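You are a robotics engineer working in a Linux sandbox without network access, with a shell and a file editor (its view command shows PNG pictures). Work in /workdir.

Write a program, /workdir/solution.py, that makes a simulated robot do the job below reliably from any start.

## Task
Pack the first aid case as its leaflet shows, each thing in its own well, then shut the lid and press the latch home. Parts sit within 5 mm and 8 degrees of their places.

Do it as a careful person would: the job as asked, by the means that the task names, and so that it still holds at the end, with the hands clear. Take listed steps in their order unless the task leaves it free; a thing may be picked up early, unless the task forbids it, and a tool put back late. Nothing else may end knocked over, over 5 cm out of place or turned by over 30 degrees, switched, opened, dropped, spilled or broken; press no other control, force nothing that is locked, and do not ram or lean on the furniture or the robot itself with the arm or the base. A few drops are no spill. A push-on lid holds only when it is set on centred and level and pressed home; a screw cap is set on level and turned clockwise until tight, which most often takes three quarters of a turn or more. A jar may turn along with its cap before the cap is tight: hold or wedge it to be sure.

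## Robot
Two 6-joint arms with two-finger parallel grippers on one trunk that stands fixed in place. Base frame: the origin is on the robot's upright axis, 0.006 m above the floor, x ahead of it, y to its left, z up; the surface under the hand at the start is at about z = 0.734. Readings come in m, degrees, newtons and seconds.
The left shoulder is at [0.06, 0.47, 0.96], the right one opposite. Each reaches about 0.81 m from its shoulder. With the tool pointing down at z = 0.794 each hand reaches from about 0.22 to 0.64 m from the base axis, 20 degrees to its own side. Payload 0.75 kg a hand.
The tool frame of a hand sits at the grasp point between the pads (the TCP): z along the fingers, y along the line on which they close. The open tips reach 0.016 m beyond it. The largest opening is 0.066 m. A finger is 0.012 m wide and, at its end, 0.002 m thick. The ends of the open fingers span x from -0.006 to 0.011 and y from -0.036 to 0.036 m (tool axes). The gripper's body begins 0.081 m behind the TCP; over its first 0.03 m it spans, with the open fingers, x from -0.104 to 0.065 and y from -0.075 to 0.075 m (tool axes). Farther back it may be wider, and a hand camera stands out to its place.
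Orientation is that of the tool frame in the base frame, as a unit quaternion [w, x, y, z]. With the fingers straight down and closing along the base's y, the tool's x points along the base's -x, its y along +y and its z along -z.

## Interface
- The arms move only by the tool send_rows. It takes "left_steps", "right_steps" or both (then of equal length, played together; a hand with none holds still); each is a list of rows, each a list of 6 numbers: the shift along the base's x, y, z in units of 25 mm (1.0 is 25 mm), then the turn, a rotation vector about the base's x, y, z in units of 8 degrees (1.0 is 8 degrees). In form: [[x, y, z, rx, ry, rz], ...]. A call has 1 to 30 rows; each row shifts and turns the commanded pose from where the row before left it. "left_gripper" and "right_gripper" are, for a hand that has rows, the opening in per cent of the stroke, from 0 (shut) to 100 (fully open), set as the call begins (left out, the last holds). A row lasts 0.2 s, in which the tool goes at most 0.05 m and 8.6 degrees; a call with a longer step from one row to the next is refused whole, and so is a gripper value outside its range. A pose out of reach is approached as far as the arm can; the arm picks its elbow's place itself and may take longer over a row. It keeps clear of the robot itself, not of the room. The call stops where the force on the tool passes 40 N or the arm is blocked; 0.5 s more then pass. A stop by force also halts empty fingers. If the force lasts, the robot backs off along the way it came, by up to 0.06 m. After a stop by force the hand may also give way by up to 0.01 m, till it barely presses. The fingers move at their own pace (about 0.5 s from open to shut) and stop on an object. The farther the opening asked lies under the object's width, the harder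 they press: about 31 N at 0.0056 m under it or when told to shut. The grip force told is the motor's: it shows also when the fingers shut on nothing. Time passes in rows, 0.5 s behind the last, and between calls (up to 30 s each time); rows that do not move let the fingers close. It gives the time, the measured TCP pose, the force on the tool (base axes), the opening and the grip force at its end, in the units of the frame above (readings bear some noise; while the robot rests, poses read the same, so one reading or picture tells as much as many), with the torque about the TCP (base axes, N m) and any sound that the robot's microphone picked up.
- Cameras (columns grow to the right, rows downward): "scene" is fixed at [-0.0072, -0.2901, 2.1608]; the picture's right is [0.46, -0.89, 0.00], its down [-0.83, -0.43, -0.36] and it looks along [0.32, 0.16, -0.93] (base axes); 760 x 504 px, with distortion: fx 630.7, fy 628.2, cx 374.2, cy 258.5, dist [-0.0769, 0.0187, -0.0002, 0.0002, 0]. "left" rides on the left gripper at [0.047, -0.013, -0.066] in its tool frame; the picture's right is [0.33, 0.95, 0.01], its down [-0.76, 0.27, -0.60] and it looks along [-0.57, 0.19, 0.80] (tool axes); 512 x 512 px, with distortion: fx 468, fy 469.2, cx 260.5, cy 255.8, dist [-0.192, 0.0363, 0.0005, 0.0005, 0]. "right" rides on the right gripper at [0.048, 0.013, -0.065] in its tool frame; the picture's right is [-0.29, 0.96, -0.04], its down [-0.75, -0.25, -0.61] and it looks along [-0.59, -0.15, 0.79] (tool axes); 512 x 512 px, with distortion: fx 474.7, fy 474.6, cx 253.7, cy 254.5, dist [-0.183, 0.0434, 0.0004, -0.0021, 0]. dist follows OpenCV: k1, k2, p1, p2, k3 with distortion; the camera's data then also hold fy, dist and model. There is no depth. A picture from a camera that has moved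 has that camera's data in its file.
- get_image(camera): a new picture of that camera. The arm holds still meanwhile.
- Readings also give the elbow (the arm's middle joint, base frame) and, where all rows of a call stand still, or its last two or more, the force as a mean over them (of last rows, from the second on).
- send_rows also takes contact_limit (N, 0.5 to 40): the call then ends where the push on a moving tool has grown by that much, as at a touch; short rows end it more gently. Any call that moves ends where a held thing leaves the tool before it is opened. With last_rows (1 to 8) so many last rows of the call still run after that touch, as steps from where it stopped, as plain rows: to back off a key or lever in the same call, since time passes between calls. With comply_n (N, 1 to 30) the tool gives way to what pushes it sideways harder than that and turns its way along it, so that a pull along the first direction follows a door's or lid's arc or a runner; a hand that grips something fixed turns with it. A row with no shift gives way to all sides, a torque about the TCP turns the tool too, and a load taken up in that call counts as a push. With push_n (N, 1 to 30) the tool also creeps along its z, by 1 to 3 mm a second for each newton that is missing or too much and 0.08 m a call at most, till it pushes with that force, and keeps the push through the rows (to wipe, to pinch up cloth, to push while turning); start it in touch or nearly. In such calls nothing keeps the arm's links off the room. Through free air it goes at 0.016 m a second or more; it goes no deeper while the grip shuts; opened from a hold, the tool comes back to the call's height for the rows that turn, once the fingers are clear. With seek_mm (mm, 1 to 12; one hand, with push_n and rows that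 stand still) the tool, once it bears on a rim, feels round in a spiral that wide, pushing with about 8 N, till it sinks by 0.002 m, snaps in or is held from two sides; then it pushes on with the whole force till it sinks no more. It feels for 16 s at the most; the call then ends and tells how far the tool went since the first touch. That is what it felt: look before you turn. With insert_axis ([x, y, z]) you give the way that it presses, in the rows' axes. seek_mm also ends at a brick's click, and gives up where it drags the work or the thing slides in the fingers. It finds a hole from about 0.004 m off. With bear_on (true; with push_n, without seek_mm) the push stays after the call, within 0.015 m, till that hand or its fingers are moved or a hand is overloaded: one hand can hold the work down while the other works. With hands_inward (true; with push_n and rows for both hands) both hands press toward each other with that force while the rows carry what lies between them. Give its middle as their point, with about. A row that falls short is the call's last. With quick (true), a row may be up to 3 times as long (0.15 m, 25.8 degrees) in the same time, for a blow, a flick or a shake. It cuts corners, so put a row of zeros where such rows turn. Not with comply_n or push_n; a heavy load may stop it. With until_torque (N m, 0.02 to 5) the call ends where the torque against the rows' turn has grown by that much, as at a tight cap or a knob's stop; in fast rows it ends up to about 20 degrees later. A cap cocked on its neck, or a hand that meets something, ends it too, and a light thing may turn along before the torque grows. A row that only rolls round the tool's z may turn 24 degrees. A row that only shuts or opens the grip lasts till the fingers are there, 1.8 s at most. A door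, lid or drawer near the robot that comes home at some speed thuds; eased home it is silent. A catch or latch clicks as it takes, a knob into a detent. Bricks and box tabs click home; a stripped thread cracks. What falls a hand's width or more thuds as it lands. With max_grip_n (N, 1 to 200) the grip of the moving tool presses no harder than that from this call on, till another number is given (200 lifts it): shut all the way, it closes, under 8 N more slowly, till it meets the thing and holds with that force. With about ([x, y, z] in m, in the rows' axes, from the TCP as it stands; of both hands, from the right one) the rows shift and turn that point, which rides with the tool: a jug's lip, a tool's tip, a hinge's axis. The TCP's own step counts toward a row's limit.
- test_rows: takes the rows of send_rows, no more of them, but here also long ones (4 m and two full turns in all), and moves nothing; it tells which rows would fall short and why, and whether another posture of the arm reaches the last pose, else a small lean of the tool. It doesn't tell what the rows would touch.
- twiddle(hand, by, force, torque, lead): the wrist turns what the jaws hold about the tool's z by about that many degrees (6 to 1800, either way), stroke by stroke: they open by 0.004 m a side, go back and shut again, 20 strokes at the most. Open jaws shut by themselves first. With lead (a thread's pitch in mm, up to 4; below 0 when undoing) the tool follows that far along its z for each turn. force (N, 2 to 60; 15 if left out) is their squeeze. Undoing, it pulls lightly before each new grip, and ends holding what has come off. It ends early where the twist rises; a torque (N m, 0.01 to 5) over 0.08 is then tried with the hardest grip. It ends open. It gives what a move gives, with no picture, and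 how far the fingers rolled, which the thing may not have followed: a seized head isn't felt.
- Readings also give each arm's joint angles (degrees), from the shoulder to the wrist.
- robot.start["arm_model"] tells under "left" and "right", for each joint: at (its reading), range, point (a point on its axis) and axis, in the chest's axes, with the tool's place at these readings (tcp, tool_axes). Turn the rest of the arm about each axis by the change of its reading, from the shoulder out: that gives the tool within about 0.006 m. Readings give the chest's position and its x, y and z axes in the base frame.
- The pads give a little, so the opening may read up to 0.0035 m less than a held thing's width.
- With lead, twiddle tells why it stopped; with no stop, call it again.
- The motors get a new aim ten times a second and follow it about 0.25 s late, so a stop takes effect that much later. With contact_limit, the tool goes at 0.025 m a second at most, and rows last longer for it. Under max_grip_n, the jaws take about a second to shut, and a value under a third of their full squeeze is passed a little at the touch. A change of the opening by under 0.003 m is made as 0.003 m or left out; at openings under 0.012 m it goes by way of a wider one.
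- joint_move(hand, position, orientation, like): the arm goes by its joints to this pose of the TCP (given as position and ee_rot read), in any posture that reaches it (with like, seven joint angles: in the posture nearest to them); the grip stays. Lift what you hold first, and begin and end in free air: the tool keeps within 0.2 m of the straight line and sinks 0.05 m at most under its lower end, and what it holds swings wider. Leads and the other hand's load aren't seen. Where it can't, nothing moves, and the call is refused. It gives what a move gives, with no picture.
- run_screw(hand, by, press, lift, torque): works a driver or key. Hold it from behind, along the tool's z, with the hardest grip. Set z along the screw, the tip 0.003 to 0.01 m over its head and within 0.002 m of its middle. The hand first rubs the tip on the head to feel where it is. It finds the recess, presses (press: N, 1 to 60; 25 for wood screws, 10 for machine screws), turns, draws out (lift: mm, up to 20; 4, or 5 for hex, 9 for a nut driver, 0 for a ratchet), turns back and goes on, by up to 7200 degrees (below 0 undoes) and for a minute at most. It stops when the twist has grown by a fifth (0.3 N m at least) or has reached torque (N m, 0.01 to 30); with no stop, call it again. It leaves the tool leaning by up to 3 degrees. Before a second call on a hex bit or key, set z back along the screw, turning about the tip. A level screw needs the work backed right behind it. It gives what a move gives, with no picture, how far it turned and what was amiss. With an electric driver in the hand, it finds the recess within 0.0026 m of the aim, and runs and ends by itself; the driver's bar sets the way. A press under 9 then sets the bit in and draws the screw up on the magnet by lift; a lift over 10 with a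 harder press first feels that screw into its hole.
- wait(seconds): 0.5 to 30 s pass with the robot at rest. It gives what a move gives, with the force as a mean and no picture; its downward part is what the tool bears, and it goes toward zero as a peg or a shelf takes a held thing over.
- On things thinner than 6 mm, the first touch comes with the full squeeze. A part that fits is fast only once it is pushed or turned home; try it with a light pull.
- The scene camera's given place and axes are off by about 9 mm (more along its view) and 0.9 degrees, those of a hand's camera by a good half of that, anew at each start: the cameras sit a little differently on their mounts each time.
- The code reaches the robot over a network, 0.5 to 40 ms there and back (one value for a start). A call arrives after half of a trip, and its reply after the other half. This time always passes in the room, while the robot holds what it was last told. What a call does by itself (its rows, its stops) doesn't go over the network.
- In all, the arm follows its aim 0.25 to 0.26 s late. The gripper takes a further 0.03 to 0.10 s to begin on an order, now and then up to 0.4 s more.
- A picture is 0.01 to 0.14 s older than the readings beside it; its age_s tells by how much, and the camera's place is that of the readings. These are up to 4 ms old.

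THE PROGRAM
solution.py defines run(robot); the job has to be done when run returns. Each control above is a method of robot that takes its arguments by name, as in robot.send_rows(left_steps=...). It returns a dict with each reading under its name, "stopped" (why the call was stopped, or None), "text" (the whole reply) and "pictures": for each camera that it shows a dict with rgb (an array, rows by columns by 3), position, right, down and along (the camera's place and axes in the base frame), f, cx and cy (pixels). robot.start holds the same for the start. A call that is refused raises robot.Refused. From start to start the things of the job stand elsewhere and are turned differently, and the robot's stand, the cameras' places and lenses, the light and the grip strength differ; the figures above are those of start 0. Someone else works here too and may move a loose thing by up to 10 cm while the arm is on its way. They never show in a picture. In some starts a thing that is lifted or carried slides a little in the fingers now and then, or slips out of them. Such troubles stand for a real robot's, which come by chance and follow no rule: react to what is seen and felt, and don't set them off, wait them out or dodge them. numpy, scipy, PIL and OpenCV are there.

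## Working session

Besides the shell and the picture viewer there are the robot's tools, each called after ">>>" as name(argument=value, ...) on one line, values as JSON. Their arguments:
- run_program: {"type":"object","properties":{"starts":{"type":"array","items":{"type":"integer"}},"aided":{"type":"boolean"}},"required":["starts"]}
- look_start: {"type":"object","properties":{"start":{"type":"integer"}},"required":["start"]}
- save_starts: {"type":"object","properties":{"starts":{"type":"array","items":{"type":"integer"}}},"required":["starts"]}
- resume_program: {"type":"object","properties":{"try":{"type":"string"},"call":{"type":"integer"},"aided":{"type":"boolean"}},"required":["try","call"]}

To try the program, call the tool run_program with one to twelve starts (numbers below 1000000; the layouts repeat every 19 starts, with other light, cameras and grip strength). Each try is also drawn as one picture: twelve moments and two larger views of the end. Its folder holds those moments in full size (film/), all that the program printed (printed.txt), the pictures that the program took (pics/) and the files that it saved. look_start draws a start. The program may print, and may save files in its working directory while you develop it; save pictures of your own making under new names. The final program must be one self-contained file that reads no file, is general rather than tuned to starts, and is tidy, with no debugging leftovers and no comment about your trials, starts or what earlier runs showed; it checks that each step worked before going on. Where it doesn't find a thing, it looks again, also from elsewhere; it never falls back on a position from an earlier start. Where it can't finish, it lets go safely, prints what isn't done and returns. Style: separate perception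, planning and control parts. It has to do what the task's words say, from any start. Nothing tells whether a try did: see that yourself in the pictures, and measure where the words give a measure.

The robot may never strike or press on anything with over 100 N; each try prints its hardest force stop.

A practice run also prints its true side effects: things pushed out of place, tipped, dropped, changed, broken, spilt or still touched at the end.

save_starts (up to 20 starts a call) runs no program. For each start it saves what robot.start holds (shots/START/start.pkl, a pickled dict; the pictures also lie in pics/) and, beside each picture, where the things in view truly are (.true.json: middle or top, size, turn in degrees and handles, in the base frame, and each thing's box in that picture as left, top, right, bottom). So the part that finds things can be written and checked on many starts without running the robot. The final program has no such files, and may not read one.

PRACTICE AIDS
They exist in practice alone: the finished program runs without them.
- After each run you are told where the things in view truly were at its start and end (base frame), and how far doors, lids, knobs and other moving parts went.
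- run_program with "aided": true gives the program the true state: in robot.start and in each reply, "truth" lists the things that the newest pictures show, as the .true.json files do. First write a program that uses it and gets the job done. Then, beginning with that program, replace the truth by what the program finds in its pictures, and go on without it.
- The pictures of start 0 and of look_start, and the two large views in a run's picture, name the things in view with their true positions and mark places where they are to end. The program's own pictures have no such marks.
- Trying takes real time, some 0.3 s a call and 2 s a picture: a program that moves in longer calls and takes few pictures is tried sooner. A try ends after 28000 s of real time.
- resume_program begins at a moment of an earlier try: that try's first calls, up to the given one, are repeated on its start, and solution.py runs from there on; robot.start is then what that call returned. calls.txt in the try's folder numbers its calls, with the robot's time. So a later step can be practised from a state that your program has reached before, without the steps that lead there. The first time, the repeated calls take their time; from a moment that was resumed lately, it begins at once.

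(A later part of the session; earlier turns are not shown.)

```bash
cd /workdir; cat src/50_plan.py src/60_control.py src/90_run.py
```

```text
# ==================================================================================================
# Planning
# ==================================================================================================

FAR = 0.022  # clearances beyond this count as all the same
BIG = 3000
ROOM = (Shape().block((-BIG, BIG), (-BIG, BIG), (-BIG, 0)).block((345, BIG), (-BIG, BIG), (-BIG, BIG))
        .block((-BIG, BIG), (-BIG, -595), (-BIG, BIG)).block((-120, 350), (610, BIG), (0, 25))
        .block((130, 350), (610, BIG), (0, 220)))  # the table, its two walls, the next bench with its gear
STAND = Shape().block((-400, 185), (-600, 600), (0, 835)).block((-60, 60), (-60, 60), (0, 2200))
HAND = Shape().block((-106, 75), (-76, 76), (-215, -60)).block((-30, 33), (-62, 62), (-60, 16))
PALM_SPHERES = spheres_in(PALM, 11 * MM) + [0, 0, 0, 2 * MM]
LIMB_SPHERES = {link: spheres_in(shape, 40 * MM) for link, shape in LIMBS.items()}


def other_hand(hand):
    return HANDS[hand == "left"]


def travel(a, b):
    """Roughly how far the farthest-moving part of an arm goes between two postures."""
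    return np.linalg.norm((a - b) * [0.6, 0.6, 0.42, 0.2, 0.22, 0.11], axis=-1)


def tightness(gap):
    return np.where(gap > 0, 8 * np.exp(-np.abs(gap) / 0.003), np.inf)


class Body:
    """An arm, with what it holds, as small clusters of spheres on its links."""

    SIZE = 24

    def __init__(self, world, hand, opening, load=None, limbs=True):
        fingers = [finger_points(side, opening, np.arange(16, -73, -4.4)) for side in (-1, 1)]
        lens = np.r_[world.mount(hand)[:3, 3] + [3 * MM, 0, -13 * MM], 21 * MM]
        groups = [(5, np.pad(np.reshape(fingers, (-1, 3)), ((0, 0), (0, 1)))), (5, np.vstack([PALM_SPHERES, lens]))]
        if limbs:
            groups += LIMB_SPHERES.items()
        if load is not None:
            groups.append((5, np.pad(load, ((0, 0), (0, 1)))))
        clusters = [(link, cluster) for link, spheres in groups for cluster in self._split(spheres)]
        self.hand, self.links = hand, np.array([link for link, _ in clusters])
        self.spheres = np.array([cluster for _, cluster in clusters], np.float32)
        centres = self.spheres[..., :3]
        self.middles = (centres.max(1) + centres.min(1)) / 2
        self.reaches = (np.linalg.norm(centres - self.middles[:, None], axis=-1) + self.spheres[..., 3]).max(1)

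    @classmethod
    def now(cls, world, hand):
        thing = world.load(hand)
        return cls(world, hand, world.stances[hand].opening, thing and world.points(thing, world.in_hand(thing)))

    def _split(self, spheres):
        if len(spheres) <= self.SIZE:
            return [np.resize(spheres, (self.SIZE, 4))]
        order = np.argsort(spheres[:, np.ptp(spheres[:, :3], axis=0).argmax()])
        return [cluster for half in np.array_split(spheres[order], 2) for cluster in self._split(half)]


class Obstacles:
    """The blocks of shapes, each given with its pose and scale."""

    def __init__(self, placed):
        self.to_local = np.concatenate([inverse(pose @ shift(*shape.blocks[:, :3].T * scale))
                                        for shape, pose, scale in placed]).astype(np.float32)
        self.sizes = np.vstack([shape.blocks[:, 3:] * scale for shape, _, scale in placed]).astype(np.float32)

    @classmethod
    def around(cls, world, without=(), arm=None, rises=(0.0,), extra=()):
        """The room and the things in it; also an arm, as it stands and as it may rise or sink."""
        placed = [(thing.kind.shape, world.pose(thing)) for thing in world.things
                  if thing not in without and (thing.holder not in HANDS or thing.holder == arm)]
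        if world.first(CASE) not in without:
            placed += [cover for cover in world.covers() + world.ghosts if cover[0] not in without]
        placed = [(ROOM, shift(z=world.table) @ world.desk, 1), (STAND, np.eye(4), 1), *extra,
                  *((shape, pose, world.scale) for shape, pose in placed)]
        if world.leaflet:
            placed.append((*world.leaflet, 1))
        if world.unknown:
            placed.append((Shape().block((230, 950), (-900, 650), (0, world.unknown / MM)), shift(z=world.table), 1))
        if arm:
            frames = link_frames(arm, world.joints(arm))
            placed += [(shape, shift(z=rise) @ frames[link], 1) for link, shape in {**LIMBS, 5: HAND}.items() for rise in rises]
        return cls(placed)

    def distances(self, points):
        """From each point to each block."""
        local = points.astype(np.float32) @ self.to_local[:, :3, :3].reshape(-1, 3).T
        return block_distance(local.reshape(points.shape[:-1] + (-1, 3)) + self.to_local[:, :3, 3], self.sizes)

    def room(self, points):
        """From each point to the nearest obstacle other than the table, which comes first."""
        return self.distances(points)[..., 1:].min(-1)

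    def clearance(self, body, postures):
        """The body's least distance from the obstacles, for rows of joint angles or of link frames."""
        result = np.full(len(postures), FAR)
        for first in range(0, len(postures), 100):
            part = postures[first:first + 100]
            frames = link_frames(body.hand, part) if part.ndim == 2 else np.broadcast_to(part, (len(part), 6, 4, 4))
            frames = frames.astype(np.float32)[:, body.links]
            rough = self.distances(carry(frames, body.middles[:, None])[:, :, 0]) - body.reaches[:, None]
            row, cluster, block = np.nonzero(rough < FAR)
            spheres = body.spheres[cluster]
            local = carry(self.to_local[block] @ frames[row, cluster], spheres[..., :3])
            gaps = block_distance(local, self.sizes[block, None]) - spheres[..., 3]
            np.minimum.at(result, first + row, gaps.min(1, initial=FAR))
        return result


class MotionPlanner:
    """Postures and ways for one arm at a time."""

    def __init__(self, world):
        self.world = world
        self.random = np.random.default_rng(0)

    def strain(self, hand, q):
        """How close joint angles come to the ends of their ranges; infinite beyond them."""
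        read = q - self.world.zero(hand)
        slack = np.minimum(read - LOWEST, HIGHEST - read) / (np.array([3, 3, 9, 3, 6, 3]) * DEG)
        return np.where(slack.min(-1) > 0, 2 * np.exp(-np.maximum(slack, 0)).sum(-1), np.inf)

    def line(self, hand, start, end):
        """Joint angles along a straight way of the tool."""
        step = to_step(inverse(start) @ end)
        count = 2 + int(max(np.linalg.norm(step[:3]) / 0.012, np.linalg.norm(step[3:]) / (5 * DEG)))
        return solve_joints(hand, start @ to_pose(np.linspace(0, 1, count)[1:, None] * step))

    def way_out(self, body, obstacles, tool, least=0.03, graze=MM):
        """A tool pose in open space with a clear straight way to this one, or None."""
        ways = [carry(turn(2, a * DEG) @ turn(1, b * DEG), Z[None])[0] for b in (12, 30, 55) for a in range(0, 360, 45)]
        ways = np.array([Z, -tool[:3, 2], unit(Z - tool[:3, 2]), unit(Z - tool[2, 1] * tool[:3, 1])] + ways)
        lengths = np.r_[0:20:4, 20:151:10] * MM
        poses = shift(*np.moveaxis(ways[:, None] * lengths[:, None], -1, 0)) @ tool
        q = solve_joints(body.hand, poses)
        gap = obstacles.clearance(body, q.reshape(-1, 6)).reshape(q.shape[:2])
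        barred = (np.abs(q - q[0, 0]).max(-1) > 70 * DEG) | (gap < min(gap[0, 0], 0) - graze)
        risk = np.where(barred, np.inf, np.exp(-np.maximum(gap, -6 * MM) / 0.003))
        strain = self.strain(body.hand, q)
        strain[:, :4] = np.minimum(strain[:, :4], 3)
        cost = (np.cumsum(risk, 1) + 0.1 * np.maximum.accumulate(strain, 1) + lengths
                + 0.3 * (1 - ways[:, 2:]) + 100 * np.maximum(0.019 - gap, 0))
        cost[(lengths < least) | (gap < 0.007)] = np.inf
        return poses[np.unravel_index(cost.argmin(), cost.shape)] if np.isfinite(cost.min()) else None

    def opening(self, hand, obstacles, tool, openings):
        """The first of the openings that leaves the fingers room, or else the last one."""
        q, openings = solve_joints(hand, tool)[None], np.minimum(openings, STROKE)
        gaps = [obstacles.clearance(Body(self.world, hand, opening), q)[0] for opening in openings]
        return next(opening for opening, gap in zip(openings, gaps) if gap >= min(gaps[-1], 1.5 * MM + (opening - openings[-1]) / 3))

    def route(self, hand, end):
        """Postures to go through to another one, straight in joint space; None if there is no way."""
        return next(filter(None, (self._route(hand, end, margin * MM) for margin in (21, 15, 10, 7))), None)

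    def _route(self, hand, end, margin):
        body, start = Body.now(self.world, hand), self.world.joints(hand)
        obstacles = Obstacles.around(self.world, arm=other_hand(hand))
        at_ends = obstacles.clearance(body, np.array([start, end]))

        def clear(a, b):
            way = np.linspace(a, b, 3 + int(travel(a, b) / 0.015))
            needed = [gap - 2 * MM + 0.1 * travel(way, q) for gap, q in zip(at_ends, (start, end))]
            return np.all(obstacles.clearance(body, way) >= np.minimum(np.minimum(*needed), margin))

        if clear(start, end):
            return [end]
        part = self.random.choice([0, 0, 0.25, 0.5, 0.75, 1, 1], (400, 1))
        lift, fold = self.random.uniform(0, 1, (2, 400, 1)) ** 1.5
        change = lift * [0, -55, 0, 0, 35, 0] + fold * [0, -35, 55, 0, -15, 0]
        vias = start + part * (end - start) + (change + (lift + fold) * self.random.normal(0, 10, (400, 6))) * DEG
        nearby = shift(*self.random.normal(0.05 * Z, 0.07, (100, 3)).T)[:, None] @ tool_pose(hand, np.array([start, end]))
        vias = self.random.permutation(np.vstack([vias, *solve_joints(hand, nearby)]))
        vias = vias[np.isfinite(self.strain(hand, vias))]
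        nodes = np.vstack([start, end, vias[obstacles.clearance(body, vias) > margin][:180]])
        lengths, passed = travel(nodes[:, None], nodes) + 0.12, set()
        for _ in range(500):
            after = dijkstra(lengths, indices=1, return_predecessors=True)[1]
            if after[0] < 0:
                break
            path = [0]
            while path[-1] != 1:
                path.append(after[path[-1]])
            for a, b in zip(path, path[1:]):
                if (a, b) not in passed and not clear(nodes[a], nodes[b]):
                    lengths[a, b] = lengths[b, a] = np.inf
                    lengths[[k for k in (a, b) if k > 1]] += 0.03
                    break
                passed.add((a, b))
            else:
                return list(nodes[path[1:]])
        return None

    def viewpoints(self, hand, points, distance, near=None, effort=0.25, slant=(0, 50), rises=(0.0,), unlike=()):
        """Postures from which the hand's camera sees much of the points, with that share, best first."""
        world, count = self.world, 4000
        lens, points = world.lenses[hand], thin_out(points, 80)
        aims = points[self.random.choice(len(points), (count, 3))].mean(1)
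        angles = self.random.uniform([-180, slant[0], -180], [180, slant[1], 180], (count, 3)).T * DEG
        cameras = (shift(*aims.T) @ turn(2, angles[0]) @ turn(1, angles[1]) @ turn(2, angles[2])
                   @ shift(z=distance * self.random.uniform(0.85, 1.6, count)) @ DOWN @ turn(0, -7 * DEG))
        q = solve_joints(hand, cameras @ inverse(world.mount(hand)))
        keep = self.strain(hand, q) < 1.5
        q, cameras = q[keep], cameras[keep]
        local = carry(inverse(cameras), points)
        sharpness = np.minimum(distance / np.linalg.norm(local, axis=-1), 1)
        seen = sharpness * lens.shows(lens.project(local)) * (local[..., 2] > 0.08) / len(points)
        loss = effort * travel(q, world.joints(hand) if near is None else near) + 0.3 * (1 + cameras[:, 2, 2])
        for place in unlike:
            parallax = np.linalg.norm(unit(cameras[:, :3, 3] - points.mean(0)) - unit(place - points.mean(0)), axis=1)
            loss += np.exp(-(parallax / 0.45) ** 2)
        order = np.argsort(loss - seen.sum(1))[:500]
        obstacles = Obstacles.around(world, arm=other_hand(hand), rises=rises)
        order = order[obstacles.clearance(Body.now(world, hand), q[order]) >= FAR][:60]
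        solids = world.solids(np.eye(4))
        del solids[len(world.things) + HANDS.index(hand)]
        veils = [(shape, scaled(pose, 1 / world.scale)) for shape, pose in world.covers()]
        for k in order:
            to_camera = scaled(inverse(cameras[k]), 1 / world.scale)
            for group, through in ((solids, 0.0), (veils, 0.4)):
                depth = trace([(shape, to_camera @ pose) for shape, pose in group], local[k] / local[k, :, 2:], Z)[0]
                seen[k] *= np.where(depth * world.scale > local[k, :, 2] - 3 * MM, 1, through)
        order = order[np.argsort(loss[order] - seen[order].sum(1) / seen[order].sum(1).max(initial=0.2))]
        return [(q[k], seen[k].sum()) for k in order]


# ==================================================================================================
# Control
# ==================================================================================================

FRICTION = np.array([0.15, 0.48, 0.3, 0.14, 0.17, 0.18]) * DEG  # how far an unloaded joint trails
DRAG = np.array([0, 0.066, 0.015, 0.03, 0.06, 0]) * DEG  # how much farther for each N m of weight
SAG = np.array([0, 0.145, 0.08, 0.56, 0.27, 0]) * DEG  # how far it sinks for each N m of weight


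class Setback(Exception):
    """A step did not go as planned; the job takes stock and tries again."""

    def __init__(self, reason, gravity=1):
        super().__init__(reason)
        self.gravity = gravity


def lost(thing):
    thing.astray = True
    return Setback(f"the {thing.kind.name} is not where it should be")


class Arm:
    """Moves one arm along joint paths, leading it by what its weight and friction will take."""

    def __init__(self, robot, world, hand):
        self.robot, self.world, self.hand = robot, world, hand
        self.reply = robot.start
        self.lead = np.zeros(6)
        self.command = self._command(world.stances[hand].q, self.lead)
        self.learning = 1.0
        self.gripped = None  # the width at which the jaws shut

    def _command(self, q, lead):
        weight = weight_torques(self.hand, q)
        return tool_pose(self.hand, q - SAG * weight + (FRICTION + DRAG * np.abs(weight)) * lead)

    def _send(self, poses, **options):
        poses = np.concatenate([[self.command], poses])
        moves = np.diff(poses[:, :3, 3], axis=0) / 0.025
        turns = to_step(poses[1:] @ inverse(poses[:-1]))[:, 3:] / (8 * DEG)
        rows = np.c_[moves, turns].tolist()
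        for first in range(0, len(rows), 30):
            self.reply = self.robot.send_rows(**{f"{self.hand}_steps": rows[first:first + 30]}, **options)
            for hand in HANDS:
                self.world.move(hand, read_joints(self.reply, hand), self.reply[f"{hand}_width"])
            if self.reply["stopped"]:
                self.command, self.learning = read_tool(self.reply, self.hand), 1.0
                raise Setback(self.reply["stopped"])
        self.command = poses[-1]

    def follow(self, legs, pace=0.04, learning=0.2, **options):
        """Go along legs (arrays of true joint angles), easing in and out of each."""
        rows, here = [], self.world.stances[self.hand].q
        state = self.world.state
        for leg in legs:
            way = np.vstack([here, leg - self.world.zero(self.hand) - state[DRIFT[self.hand]]])
            way[1:] += np.clip((way[1:] - here) / (0.2 * DEG) + self.world.stances[self.hand].sense, -1, 1) * state[PLAY[self.hand]]
            rows += self._rows(way, pace)
            here = way[-1]
        self._send(self._limit([self.command] + rows), **options)
        miss = read_tool(self.reply, self.hand)[:3, 3] - tool_pose(self.hand, here)[:3, 3]
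        if learning and np.linalg.norm(miss) < (0.03 if self.learning > 0.4 else 0.008):
            error = to_step(inverse(tool_pose(self.hand, here)) @ read_tool(self.reply, self.hand)) * [0, 0, 0, 1, 1, 1]
            gain, self.learning = max(learning, self.learning), self.learning / (1 + self.learning)
            self.command = shift(*gain * miss) @ self.command @ to_pose(gain * error)

    def _rows(self, way, pace):
        tools = tool_pose(self.hand, way)
        turning = np.linalg.norm(to_step(inverse(tools[:-1]) @ tools[1:])[:, 3:], axis=1)
        marks = np.r_[0, np.cumsum(np.maximum(travel(way[1:], way[:-1]) / pace, turning / (7 * DEG)) + 1e-6)]
        count = int(marks[-1]) + 3
        speed = np.minimum(np.minimum(np.arange(1, count + 1) / 2, np.arange(count, 0, -1) / 3), 1)
        at = np.r_[0, np.cumsum(speed)] / speed.sum() * marks[-1]
        q = np.stack([np.interp(at, marks, column) for column in way.T], 1)
        leads = []
        for change in np.diff(q, axis=0):
            self.lead = np.clip(0.5 * self.lead + change * count / (0.08 * DEG), -1, 1)
            leads.append(self.lead)
        return list(self._command(q, np.array(leads[:1] + leads)))

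    @staticmethod
    def _limit(poses):
        """The poses after the first, with more put in wherever a row would be too long."""
        result = []
        for a, b in zip(poses, poses[1:]):
            step = to_step(inverse(a) @ b)
            count = 1 + int(max(np.linalg.norm(step[:3]) / 0.049, np.linalg.norm(step[3:]) / (8.4 * DEG)))
            result += list(a @ to_pose(np.arange(1, count + 1)[:, None] / count * step))
        return result

    def bear(self, way, force, give):
        """Press ever harder one way: up to that force, till something clicks or till it gives too far."""
        start, felt = self.world.tool(self.hand), np.array(self.reply[f"{self.hand}_force"])
        for _ in np.arange(0, DEEPEST, 4 * MM):
            gone = (self.world.tool(self.hand) - start)[:3, 3] @ way
            if self.heard("click") or gone > give or (felt - self.reply[f"{self.hand}_force"]) @ way > force:
                break
            self._send([shift(*4 * MM * way) @ self.command])

    def heard(self, sound):
        return sound in self.reply["text"]

    def grip(self, opening, squeeze=None):
        options = {f"{self.hand}_gripper": float(np.clip(100 * opening / STROKE, 0, 100))}
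        if squeeze:
            options["max_grip_n"] = squeeze
        self.gripped = STROKE if squeeze else None
        self._send([self.command], **options)
        self.gripped = self.world.stances[self.hand].opening if squeeze else None
        return self.world.stances[self.hand].opening

    def holds(self):
        return self.gripped is not None and self.world.stances[self.hand].opening > max(self.gripped - 10 * MM, MM)

    def presses(self, force):
        return self.reply[f"{self.hand}_gripper_force"] > force



PATIENCE = 25  # how many setbacks the job puts up with


class Job:
    def __init__(self, robot):
        self.world = world = World(robot.start)
        eyes, motion = Eyes(robot, world), MotionPlanner(world)
        finder, closing = Finder(world, eyes), ClosingPlanner(world, motion)
        self.planner = PackingPlanner(world, motion)
        self.case_planner = CasePlanner(world, self.planner, closing)
        self.hands = Hands(robot, world, motion, eyes)
        self.survey = Survey(world, self.hands, eyes, finder)
        self.packer = Packer(world, self.hands, eyes, self.planner)
        self.closer = Closer(world, self.hands, eyes, finder, closing)
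        self.arranged = self.closed = False

    def carry_out(self, moves):
        for move in moves:
            self.packer.carry_out(move)

    def make_room(self, urgent):
        moves = self.case_planner.moves(urgent)
        if not moves:
            raise Setback("no hand can get at the next piece of work", 4)
        self.carry_out(moves)

    def work(self):
        """Put right what a setback has left, and do the rest of the job."""
        for hand in HANDS:
            self.packer.free(hand)
        self.survey.take_stock()
        if not self.arranged:
            self.carry_out(self.case_planner.moves())
            self.arranged = True
        while not all(self.world.filled(seat) for seat in SEATS):
            if move := self.planner.packing_move() or self.planner.freeing_move():
                self.carry_out([move])
            else:
                self.make_room(self.planner.pairs())
        while not self.closed:
            self.closed = self.closer.close()
            if not self.closed:
                self.make_room([LID])
        for hand in HANDS:
            self.hands.park(hand)

    def give_up(self):
        """Put down what the hands hold, clear them and tell what is left."""
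        for hand in 2 * HANDS:
            with suppress(Setback):
                self.packer.free(hand)
                self.hands.park(hand)
        left = [f"packing the {seat.kind.name}" for seat in SEATS if not self.world.filled(seat)]
        left += ["shutting the lid"] * bool(self.world.lid > 4 * DEG) + ["pressing the latch home"] * (not self.closed)
        print(f"Not done: {', '.join(left) or 'parking the hands'}.")


def run(robot):
    job, patience = Job(robot), PATIENCE
    while patience > 0:
        try:
            job.work()
            print("The case is packed, shut and latched.")
            return
        except Setback as setback:
            patience -= setback.gravity
            print(f"Setback: {setback}.")
    job.give_up()
```

```bash
cd /workdir; cat src/20_things.py | cut -c1-170; cat dev/rec.py dev/data.py dev/lib.py dev/lg.sh dev/show.py
```

```text
@dataclass
class Grasps:
    """Tool poses in a thing's frame, with the width gripped and how poor a hold each gives."""
    poses: np.ndarray
    widths: np.ndarray
    costs: np.ndarray

    @classmethod
    def around(cls, shape, contacts, tilts, backs=(0,)):
        """From contacts (frame with y across the jaws, width, cost), tilted about that y.

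        With `backs` the contact comes that much nearer to the fingertips than the pads' middle.
        """
        rows = [(frame @ turn(1, tilt * DEG) @ DOWN @ shift(*-PAD - back * MM * Z), width * MM, cost + 0.08 * back)
                for frame, width, cost in contacts for tilt in tilts for back in backs]
        poses, widths, costs = (np.array(column) for column in zip(*rows))
        points = carry(inverse(poses), shape.edges[::3, :3])
        behind = points[..., 2] < np.where(points[..., 0] > 0.03, -0.05, -0.064)
        clear = ~np.any(behind & (points[..., 0] < 0.07) & (points[..., 0] > -0.03), 1)
        for number in np.flatnonzero(clear):
            tips = [finger_points(side, widths[number] + 8 * MM, np.arange(-24, 17, 4)) for side in (-1, 1)]
            tips = carry(poses[number], np.reshape(tips, (-1, 3)))
            clear[number] = block_distance(tips[:, None] - shape.blocks[:, :3], shape.blocks[:, 3:]).min() > 3 * MM
        return cls(poses[clear], widths[clear], costs[clear])


@dataclass(eq=False)
class Kind:
    name: str
    shape: Shape
    rests: list = field(default_factory=lambda: [np.eye(4)])  # on a level top, the usual one first
    symmetry: np.ndarray = field(default_factory=lambda: np.eye(4)[None])
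    grasps: Grasps = None
    squeeze: float = 20.0
    release: float = 5 * MM  # how far over its width they must open to let it go
    round: bool = False
    soft: bool = False

    @property
    def proof(self):
        """The share of its edges that must show to tell it for sure; white things have nothing else."""
        return {TRAY: 0.55, WHITE_CARTON: 0.45, CASE: 0.5}.get(self, 0.28)


def carton(name, size, colour):
    x, y, z = np.array(size) / 2
    shape = Shape(2.0).box((-x, x), (-y, y), (-z, z), colour).finish()
    contacts = []
    for facing, width, length in ((turn(2, np.pi / 2), 2 * x, y), (np.eye(4), 2 * y, x)):
        for along in np.linspace(10 - length, length - 10, 1 + 2 * int(length / 18)) if width < 55 else ():
            for depth, cost in ((2, 1.0), (7, 0.3), (14, 0.0)):
                contacts.append((facing @ shift(along * MM, 0, (z - depth) * MM), width,
                                 cost + (along / 40) ** 2 + (width > 48)))
    rests = [shift(z=z * MM), shift(z=x * MM) @ turn(1, np.pi / 2), shift(z=y * MM) @ turn(0, np.pi / 2)]
    return Kind(name, shape, rests, turn(2, np.array([0, np.pi])),
                Grasps.around(shape, contacts, np.arange(-70, 71, 5)), squeeze=8.0)


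def cylinder(name, profile, posts, holds, backs=(0,), lies=False, either_end=False, facets=10, **traits):
    """A round thing; `posts` enclose it, `holds` are heights to grip at, with width and cost.

    It may be put down rolled by a multiple of `facets` degrees.
    """
    shape = Shape(2.0).lathe(profile)
    for radius, heights in posts:
        shape.post(0, 0, radius, heights)
    shape.finish()
    rests = [shift(z=shape.half[2]), shift(z=(posts[0][0] - 1.2 * lies) * MM) @ turn(1, np.pi / 2)]
    symmetry = turn(2, np.arange(0, 360, facets) * DEG)
    if either_end:
        symmetry = np.concatenate([symmetry, DOWN @ symmetry])
    contacts = [(shift(z=height * MM) @ turn(2, roll * DEG), width, cost)
                for height, width, cost in holds for roll in range(0, facets, 10)]
    return Kind(name, shape, rests[::-1] if lies else rests, symmetry,
                Grasps.around(shape, contacts, np.arange(-112.5, 113, 7.5), backs), round=True, **traits)


def bottle(name, colour):
    profile = [(0, -58.6, colour, 0), (21.9, -58.6, colour, 1), (22, -29.9, colour, 0), (22.5, -29.9, GREY, 1),
               (22.5, 16, GREY, 1), (22, 16, colour, 0), (22, 20, colour, 0), (18.9, 33, colour, 0),
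               (12.2, 40.5, colour, 0), (12, 42, colour, 0), (14.2, 42, WHITE, 1), (14.2, 57, WHITE, 0),
               (13.1, 58.8, WHITE, 1), (0, 58.8, WHITE, 0)]
    return cylinder(name, profile, [(22.2, (-58.6, 30)), (14.2, (30, 58.6))], [(50, 28.4, 0.0), (5, 44.4, 1.0)])


def bandage(name, radius, half, holds, backs, **traits):
    upper = [(radius + 0.8, 13.8, WHITE, 1), (radius, 13.8, BEIGE, 0), (radius, half - 2.1, BEIGE, 0),
             (radius - 2.1, half, BEIGE, 1), (0, half, BEIGE, 0)]
    profile = [(r, -z, BEIGE, sharp) for r, z, _, sharp in upper[::-1]] + upper
    return cylinder(name, profile, [(radius, (-half, half))], [(height, 2 * radius, cost) for height, cost in holds],
                    backs, lies=True, either_end=True, soft=True, **traits)


def pot():
    profile = [(0, -22.2, RED, 0), (20.5, -22.2, RED, 1), (20.5, -11.1, RED, 0), (21, -11.1, GREY, 1),
               (21, 8, GREY, 1), (21.1, 20.6, RED, 0), (19.9, 22.1, RED, 1), (0, 22.1, RED, 0)]
    return cylinder("red balm pot", profile, [(20.7, (-22.2, 22.2))], [(20, 41.4, 0.8), (15, 41.4, 0.0), (5, 41.4, 0.2)])


def reel():
    profile = [(9.3, -12.3, RED, 0), (10.0, -13.3, RED, 1), (19.2, -13.3, RED, 1), (19.2, -11.7, RED, 0), (19.2, 11.7, GREY, 0),
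               (19.2, 13.3, RED, 1), (10.0, 13.3, RED, 1), (9.3, 12.3, RED, 0), (9.3, -12.3, GREY, 0)]
    return cylinder("plaster tape reel", profile, [(19.2, (-13.3, 13.3))], [(9, 38.4, 0.3), (4, 38.4, 0.0)], (0, 5), either_end=True)


def tray():
    shape = Shape().tub(59.6, 76.9, 27.6, 3, LILAC).box((19.1, 21.5), (-74.4, 74.4), (3, 27.6), LILAC)
    shape.box((-57.1, 19.1), (-1.2, 1.2), (3, 25.6), LILAC)
    peg = [(7.9, 3, LILAC, 1), (7.9, 17.2, LILAC, 1), (4.9, 21.1, LILAC, 1), (0, 21.1, LILAC, 0)]
    for side in (-1, 1):
        shape.box((21.5, 57.1), (35.1 * side - 1.2, 35.1 * side + 1.2), (3, 23.6), LILAC)
        shape.lathe(peg, -19.7, 37.6 * side).post(-19.7, 37.6 * side, 7.9, (3, 21.1))
    contacts = [(shift(x * MM, 0, 19 * MM), WALL, abs(x) / 15) for x in (0, -12, -24)]
    contacts += [(shift(20.3 * MM, y * MM, 19 * MM) @ turn(2, np.pi / 2), WALL, 1.5) for y in (-18, 18)]
    contacts += [(frame @ turn(2, np.pi), width, cost) for frame, width, cost in contacts]
    return Kind("lift out tray", shape.finish(), squeeze=200.0,
                grasps=Grasps.around(shape, contacts, np.arange(-55, 56, 5)))


def case():
    shape = Shape().tub(133, 81.1, RIM, FLOOR, WHITE).box((-7.75, -5.1), (-78.7, 78.7), (FLOOR, 76.1), WHITE)
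    for ys in ((-78.7, -73.9), (73.9, 78.7)):
        shape.faces((-130, -7.8), ys, (58.7, LEDGE), WHITE)
        shape.block((-130, -7.8), ys, (58.7, LEDGE)).outline((-130, -7.8), ys, LEDGE)
    wells = [(16.75, y, 20, 20, 47.7, BEIGE) for y in (-51.35, 0, 51.35)]
    wells += [(57.3, 0, 19.5, 41.7, 37.6, YELLOW), (-36.6, 32.6, 19.45, 30.3, 18.7, PURPLE),
              (-91.8, 0, 27.35, 58.9, 18.7, GREY)]
    for x, y, a, b, top, colour in wells:
        shape.walls((x - a, x + a), (y - b, y + b), (FLOOR, top), 3.2, colour)
        shape.frame((x - a, x + a), (y - b, y + b), (FLOOR, top))
        for z in (FLOOR, top - 1.6):
            shape.outline((x - a + 3.2, x + a - 3.2), (y - b + 3.2, y + b - 3.2), z)
    rings = [(103.75, 39.5, 26.3, 42.7, BLUE), (103.75, -39.5, 26.3, 42.7, BROWN), (-36.6, -34.6, 25, 18.7, RED)]
    for x, y, r, top, colour in rings:
        profile = [(r, FLOOR, colour, 1), (r, top, colour, 1), (r - 1.5, top, colour, 0),
                   (r - 2.9, top - 2, colour, 1), (r - 2.9, FLOOR, colour, 1)]
        shape.lathe(profile, x, y).post(x, y, r, (FLOOR, top), 2.9)
    contacts = [(shift(-6.4 * MM, y * MM, 66 * MM) @ turn(2, np.pi / 2), abs(y) / 50) for y in (-40, 0, 40)]
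    contacts += [(shift(x * MM, -79.9 * MM, 85 * MM), 1 + abs(x) / 80) for x in (-80, -40, 20, 60)]
    contacts += [(shift(x * MM, y * MM, 82 * MM) @ turn(2, np.pi / 2), 2.0) for x in (-131.8, 131.8) for y in (-40, 0)]
    contacts = [(frame @ turn(2, flip), WALL, cost) for frame, cost in contacts for flip in (0, np.pi)]
    return Kind("first aid case", shape.finish(), [shift(z=2.5 * MM)], squeeze=200.0,
                grasps=Grasps.around(shape, contacts, np.arange(-60, 61, 10)))


def latch():
    shape = Shape(1.5).box((-38, 38), (-5.8, -3.2), (-34, 3.1), GREEN)
    shape.faces((-38, 38), (-3.2, 3), (-3, 3), GREEN)
    for a, b in ((11.6, 4.2), (4.2, 11.6)):
        shape.faces((-a, a), (-6, -5.8), (-13.2 - b, -13.2 + b), WHITE)
    arm = np.array([(0, 0, 11.6), (4.2, 0, 11.6), (4.2, 0, 4.2), (11.6, 0, 4.2), (11.6, 0, 0)])
    for mirror, k in itertools.product(itertools.product((-1, 1), (1,), (-1, 1)), range(4)):
        shape.line(*arm[k:k + 2] * mirror + (0, -6, -13.2))
    return Kind("latch", shape.finish())


FLOOR, LEDGE, RIM = 4.0, 61.6, 93.05
HINGE, LATCH_PIVOT = shift(0, 83.6 * MM, 95.5 * MM), shift(0, -169.3 * MM, 10.8 * MM)
LID = Shape().box((-133, 133), (-165, -2.5), (-2.5, 41), WHITE).block((-56, 56), (-92, -35), (41, 56)).finish()
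LATCH_FACE = np.array([0, -5.8, -27]) * MM  # where the latch is pressed
CASE_BULK = Shape().box((-133, 133), (-88, 88), (-2, RIM), WHITE).finish()
CASE, LATCH, TRAY, POT, REEL = case(), latch(), tray(), pot(), reel()
WHITE_CARTON = carton("white dressing carton", (45.4, 108.5, 35.5), WHITE)
PURPLE_CARTON = carton("purple lozenge carton", (29.6, 51.3, 49.3), PURPLE)
YELLOW_CARTON = carton("yellow plaster carton", (29.6, 73.9, 76.9), YELLOW)
SALINE, ANTISEPTIC = bottle("small saline bottle", (150, 190, 225)), bottle("small antiseptic bottle", BROWN)
LONG_BANDAGE = bandage("long crepe bandage", 14.9, 49.3, [(39, 0.4), (32, 0.1), (22, 0.0)], (0, 4), release=2 * MM)
SHORT_BANDAGE = bandage("short crepe bandage", 13.9, 29.6, [(0, 0.0)], (0,), facets=180, release=-2 * MM)


@dataclass(eq=False)
class Seat:
    """Where a thing belongs in its holder, and the ways in which it may be let go there."""
    kind: Kind
    holder: Kind
    foot: tuple  # the middle of its underside
    depth: float  # how far its well or peg guides it
    leans: tuple = ()  # degrees that it may still lean when let go
    gaps: tuple = (0,)  # how far above the bottom it may be let go
    fall: float = 0.1  # the cost of each mm of that
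    rest: int = 0
    facing: float = 0.0
    play: tuple = (1, 1, 0.7, 1, 1, 2)  # mm and degrees

    @property
    def pose(self):
        return shift(*np.array(self.foot) * MM) @ turn(2, self.facing) @ self.kind.rests[self.rest]

    def takes(self, pose, ideal):
        """Whether a thing at this pose can only be in the seat."""
        miss = (pose - ideal)[:3, 3] / MM
        return (np.hypot(*miss[:2]) < 2 + 2.5 * self.play[0] and abs(miss[2]) < 2.5 + 0.15 * self.depth
                and twist(self.kind, pose, ideal) < (3 + 2 * max(self.play[3:])) * DEG)

    def releases(self):
        """Poses in the holder and their costs."""
        tips = [(0, 0)] + list(itertools.product(self.leans, np.arange(0, 360, 45 if self.kind.round else 90)))
        foot, rows = shift(*np.array(self.foot) * MM), []
        for (lean, towards), gap in itertools.product(tips, self.gaps):
            tip = turn(2, towards * DEG) @ turn(1, lean * DEG) @ turn(2, -towards * DEG)
            pose = foot @ tip @ inverse(foot) @ self.pose
            sunk = [carry(p, self.kind.shape.edges[:, :3])[:, 2].min() for p in (self.pose, pose)]
            rows.append((shift(z=gap * MM + sunk[0] - sunk[1]) @ pose, 0.2 * lean + self.fall * (gap - self.gaps[0])))
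        return (np.array(column) for column in zip(*rows))


# The leaflet's steps in their order; within a step the order is free.
STEPS = (
    [Seat(WHITE_CARTON, CASE, (-91.8, 0, FLOOR), 14.7, (4, 8, 12), (0, 8, 17, 26, 35)),
     Seat(PURPLE_CARTON, CASE, (-36.6, 32.6, FLOOR), 14.7, (4, 8), (0, 8, 17, 26)),
     Seat(POT, CASE, (-36.6, -34.6, FLOOR), 14.7, (4, 8), (0, 8, 17, 26))],
    [Seat(YELLOW_CARTON, CASE, (57.3, 0, FLOOR), 33.6, (3,), (2, 10, 18))],
    [Seat(LONG_BANDAGE, CASE, (16.75, y, FLOOR), 43.7, (), (5, 13, 24), rest=1, play=(2.2, 2.2, 1, 3, 3, 2))
     for y in (51.35, 0, -51.35)],
    [Seat(SALINE, CASE, (103.75, 39.5, FLOOR), 38.7, (), (1, 10)),
     Seat(ANTISEPTIC, CASE, (103.75, -39.5, FLOOR), 38.7, (), (1, 10))],
    [Seat(TRAY, CASE, (-69.2, 0, LEDGE), RIM - LEDGE)],
    [Seat(SHORT_BANDAGE, TRAY, (39.3, 0, 3), 24.6, (), (14, 17, 20, 24), fall=0.3, facing=np.pi / 2,
          play=(3, 3, 1, 1, 1, 4)),
     *(Seat(REEL, TRAY, (-19.7, y, 3), 18.1, (), (1, 6, 12)) for y in (37.6, -37.6))],
)
TRAY_SEAT = STEPS[4][0]
SEATS = [seat for step in STEPS for seat in step]
DESK = np.array([0.35, 0.6])  # half the table's top


def lid_pose(angle):
    return HINGE @ turn(0, -np.asarray(angle))


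def latch_pose(lid, angle):
    return lid_pose(lid) @ LATCH_PIVOT @ turn(0, -np.asarray(angle))


def cover_angles(pose):
    """How far lid and latch stand open, from the latch's pose in the case."""
    lid = wrap(heading(LATCH_PIVOT[1:3, 3]) - heading((pose - HINGE)[1:3, 3]))
    return lid, wrap(-heading(pose[1:3, 1]) - lid)


def leaflet_shape(width):
    """The leaflet's board; it leans back from its lower edge, which lies along y."""
    return Shape(8.0).box((0, 0.75 * width / MM), (-width / 2 / MM, width / 2 / MM), (-4, 0), PAPER).finish()


LEAFLET_LEAN = turn(1, -62 * DEG)


class Recorder:
    """wraps the robot and logs every call (pictures as png bytes)"""
    def __init__(s,r):
        s.r=r; s.start=r.start; s.Refused=r.Refused; s.f=open('rec.pkl','wb'); s.n=0; pickle.dump(('start',{},s.pack(r.start)),s.f)
    def pack(s,o):
        o=dict(o); o['pictures']={c:{**p,'rgb':cv2.imencode('.png',p['rgb'],[cv2.IMWRITE_PNG_COMPRESSION,1])[1]} for c,p in (o.get('pictures') or {}).items()}; return o
    def note(s,name,data): pickle.dump(('note',name,data),s.f); s.f.flush()
    def __getattr__(s,name):
        def call(**kw):
            o=getattr(s.r,name)(**kw); s.n+=1; pickle.dump((name,kw,s.pack(o)),s.f); s.f.flush(); return o
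        return call
def records(d):
    f=open(f'/workdir/runs/{d}/rec.pkl','rb')
    while True:
        try: n,kw,o=pickle.load(f)
        except EOFError: return
        if n!='note':
            for p in o['pictures'].values(): p['rgb']=cv2.imdecode(p['rgb'],1)
        yield n,kw,o
def replay(d):
    """yields (world, view, note) with things started from the truth"""
    lay=int(d.split('start')[1])%19
    class R:
        def get_image(s,camera): return s.o
    r=R()
    for n,kw,o in records(d):
        if n=='start':
            w=World(o); E=Eyes(r,w); T=truths(lay); w.state[SCALE]=SC[lay]; w.covariance[SCALE,SCALE]=1e-8; w.state[HEIGHT]=np.median([t['foot_top_z'][0] for t in T if 'foot_top_z' in t])
            for t in T:
                if t['name'] in KINDS: w.add(KINDS[t['name']],item_pose(t,lay),doubt(.5,.5,3 if t['name']==CASE.name else .3,.1,.1,1))
        elif n=='get_image': r.o=o; v=E.take(kw['camera'])
        elif n=='note': yield w,v,o
        elif 'left_position' in o:
            for h in HANDS: w.move(h,read_joints(o,h),o[h+'_width'])
def old_records(d):
    st,log=pickle.load(open(f'/workdir/runs/{d}/log.pkl','rb')); yield 'start',{},st
    for l in log:
        if l['kind']!='pic':
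            if 'o' in l: yield 'send_rows',{},l['o']
        elif l['h']!='scene': yield 'get_image',dict(camera=l['h']),dict(pictures={l['h']:l['pic']}); yield 'note','view',dict(tag=l.get('tag'))
_records=records
def records(d): return _records(d) if os.path.exists(f'/workdir/runs/{d}/rec.pkl') else old_records(d)
def calibrated(d):
    """world (with truth things) and views of a run, calibrated; cached"""
    V=[]
    for w,v,o in replay(d): V.append(v); v.picture._smooth=None
    f=f'/workdir/tmp/cal_{d}.pkl'
    if not os.path.exists(f):
        for rep in range(2):
            for v in V:
                for h in HANDS: w.forget_drift(h)
                for t in w.things:
                    if t.kind in(CASE,TRAY) or rep:
                        m=w.match(v,t)
                        if m and m.score>.4 and m.count>(300,80)[rep]: w.absorb(v,t,m)
                v.picture._smooth=None
        for h in HANDS: w.forget_drift(h)
        pickle.dump((w.state,w.covariance),open(f,'wb'))
    w.state,w.covariance=pickle.load(open(f,'rb')); return w,V
SURVEYS=[d[14:] for d in sorted(glob.glob('/workdir/runs/006_*'))]
import glob
def all_pics(pats=('runs/005_*','runs/006_*','runs/004_*')):
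    for pat in pats:
        for d in sorted(glob.glob('/workdir/'+pat)):
            s=int(d.split('start')[-1]); st,log=pickle.load(open(d+'/log.pkl','rb'))
            for i,l in enumerate(log):
                if l['kind']=='pic' and l['h']!='scene': yield s,i,st,l
def truth_pose(t):
    if 'corners' in t:
        c=np.array(t['corners']); e=[c[1]-c[0]+c[2]-c[3],c[2]-c[1]+c[3]-c[0]]; a=max(e,key=np.linalg.norm); L=np.linalg.norm(a)/2
        return shift(*t['centre'])@turn(2,heading(a))@turn(1,np.pi/2)@shift(0,0,-L/2)
    return shift(t['centre'][0],t['centre'][1],t['foot_top_z'][0])@turn(2,t['yaw']*DEG)
import functools
@functools.cache
def truths(s):
    T={}
    for c in('scene','left','right'):
        for t in json.load(open(f'/workdir/shots/{s%19}/pics/000_{c}.true.json'))['things']: T[t['name'],tuple(t['centre'])]=t
    return list(T.values())
KINDS={k.name:k for k in (CASE,TRAY,POT,REEL,WHITE_CARTON,PURPLE_CARTON,YELLOW_CARTON,SALINE,ANTISEPTIC,LONG_BANDAGE,SHORT_BANDAGE)}
def item_pose(t,s):
    k=KINDS[t['name']]
    if 'corners' in t:
        c=np.array(t['corners']); a=max([c[1]-c[0]+c[2]-c[3],c[2]-c[1]+c[3]-c[0]],key=np.linalg.norm)
        return shift(*t['centre'])@turn(2,heading(a))@turn(1,np.pi/2)
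    return truth_pose(t)@scaled(k.rests[0],SC[s%19])
def campose(c):
    T=np.eye(4); T[:3,:3]=Rotation.from_matrix(np.array([c['right'],c['down'],c['along']]).T).as_matrix(); T[:3,3]=c['position']; return T
def rpose(o,h):
    T=shift(*o[h+'_position']); T[:3,:3]=Rotation.from_quat(o[h+'_ee_rot'],scalar_first=True).as_matrix(); return T
def true_world(s):
    st=pickle.load(open(f'/workdir/shots/{s%19}/start.pkl','rb'))
    w=World(st); w.stances={h:Stance(np.radians([12,-25,85,0,110,0])*MIRROR[h],np.zeros(6),STROKE) for h in HANDS}
    T=truths(s); w.state[SCALE]=SC[s%19]; w.state[HEIGHT]=np.median([t['foot_top_z'][0] for t in T if 'foot_top_z' in t])
    for t in T:
        if t['name'] in KINDS: w.add(KINDS[t['name']],item_pose(t,s),doubt(1,1,.3,.3,.3,1))
    return w
import sys,os,pickle,time,json,glob,functools
os.environ['OMP_NUM_THREADS']=os.environ['OPENBLAS_NUM_THREADS']='1'
for _f in sorted(glob.glob('/workdir/src/*.py')): exec(compile(open(_f).read(),_f,'exec'))
np.set_printoptions(suppress=True,linewidth=200,precision=3)
SC=[1.0339,1.0125,0.9924,0.969,0.973,0.9887,0.9441,0.9869,0.939,0.9576,1.0191,0.9761,0.9829,0.9842,0.9451,0.9663,0.9483,0.971,0.9623]
exec(open('/workdir/dev/data.py').read())
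exec(open('/workdir/dev/rec.py').read())
exec(compile(open('/workdir/dev/harness.py').read(),'harness','exec'))
#!/bin/bash
# lg.sh DIR from to [kind]: compact log between two calls
awk -v a=$2 -v b=$3 -v k="$4" '{n=substr($1,2)+0; if(n>=a&&n<=b&&$2!="PIC"&&($3!="sc"||$2==k)) print}' /workdir/runs/$1/log.txt | sed -E 's/ \| [-0-9. ]+ F / F/; s/  +/ /g; s/\. / /g; s/\.\]/]/; s/\[ /[/; s/w 0\.0/w/' | cut -c1-130
# show.py dir n[:thing] ... -> tmp/show.png  (believed model in blue, fitted in green/red)
exec(open('/workdir/dev/lib.py').read())
def overlay(w,v,names=None,z=2,crop=True):
    im=cv2.resize(np.clip(v.picture.raw*v.picture.gain,0,255).astype(np.uint8)[...,::-1],None,fx=z,fy=z,interpolation=cv2.INTER_CUBIC); P=[]
    E=Eyes(None,w)
    for t in w.things:
        if names and (short(t.kind) not in names or (t.holder is None and any(o.holder for o in w.all(t.kind)) and "all" not in names)): continue
        m=E.examine(v,t)
        if not m: continue
        P.append(m.pixels)
        for p,k in zip(m.pixels,m.weight): cv2.circle(im,tuple(int(x) for x in ((p+.5)*z-.5)*16),12,(0,int(255*min(1,k*2)),int(255*(1-min(1,k*2)))),-1,cv2.LINE_AA,4)
        cv2.putText(im,f'{m.score:.2f}/{m.colour:.2f}',tuple((m.pixels.min(0)*z).astype(int)),0,.45,(255,0,0))
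    if names and P and crop:
        P=np.vstack(P)*z; c=(P.max(0)+P.min(0))/2; r=np.ptp(P,axis=0).max()/2+25*z
        im=cv2.getRectSubPix(im,(int(2*r),int(2*r)),tuple(c))
    return im
def sheet(ims,size=560,cols=3,name='show'):
    ims=[cv2.resize(i,(size,size),interpolation=cv2.INTER_AREA) for i in ims]; cols=min(cols,len(ims)); ims+=[0*ims[0]]*(-len(ims)%cols)
    cv2.imwrite(f'/workdir/tmp/{name}.png',np.vstack([np.hstack(ims[i:i+cols]) for i in range(0,len(ims),cols)]))
if __name__=='__main__':
    ims=[]; size=480
    for a in sys.argv[1:]:
        if 'start' in a: d=a; continue
        if a.startswith('-s'): size=int(a[2:]); continue
        n,*names=a.split(':')
        for n,w,v,o in views_of(d,[int(n)]): im=cv2.resize(overlay(w,v,names,3),(size,size),interpolation=cv2.INTER_AREA); cv2.putText(im,f'{n} {v.hand}',(5,15),0,.5,(0,0,255)); ims.append(im)
    sheet(ims,size)
```

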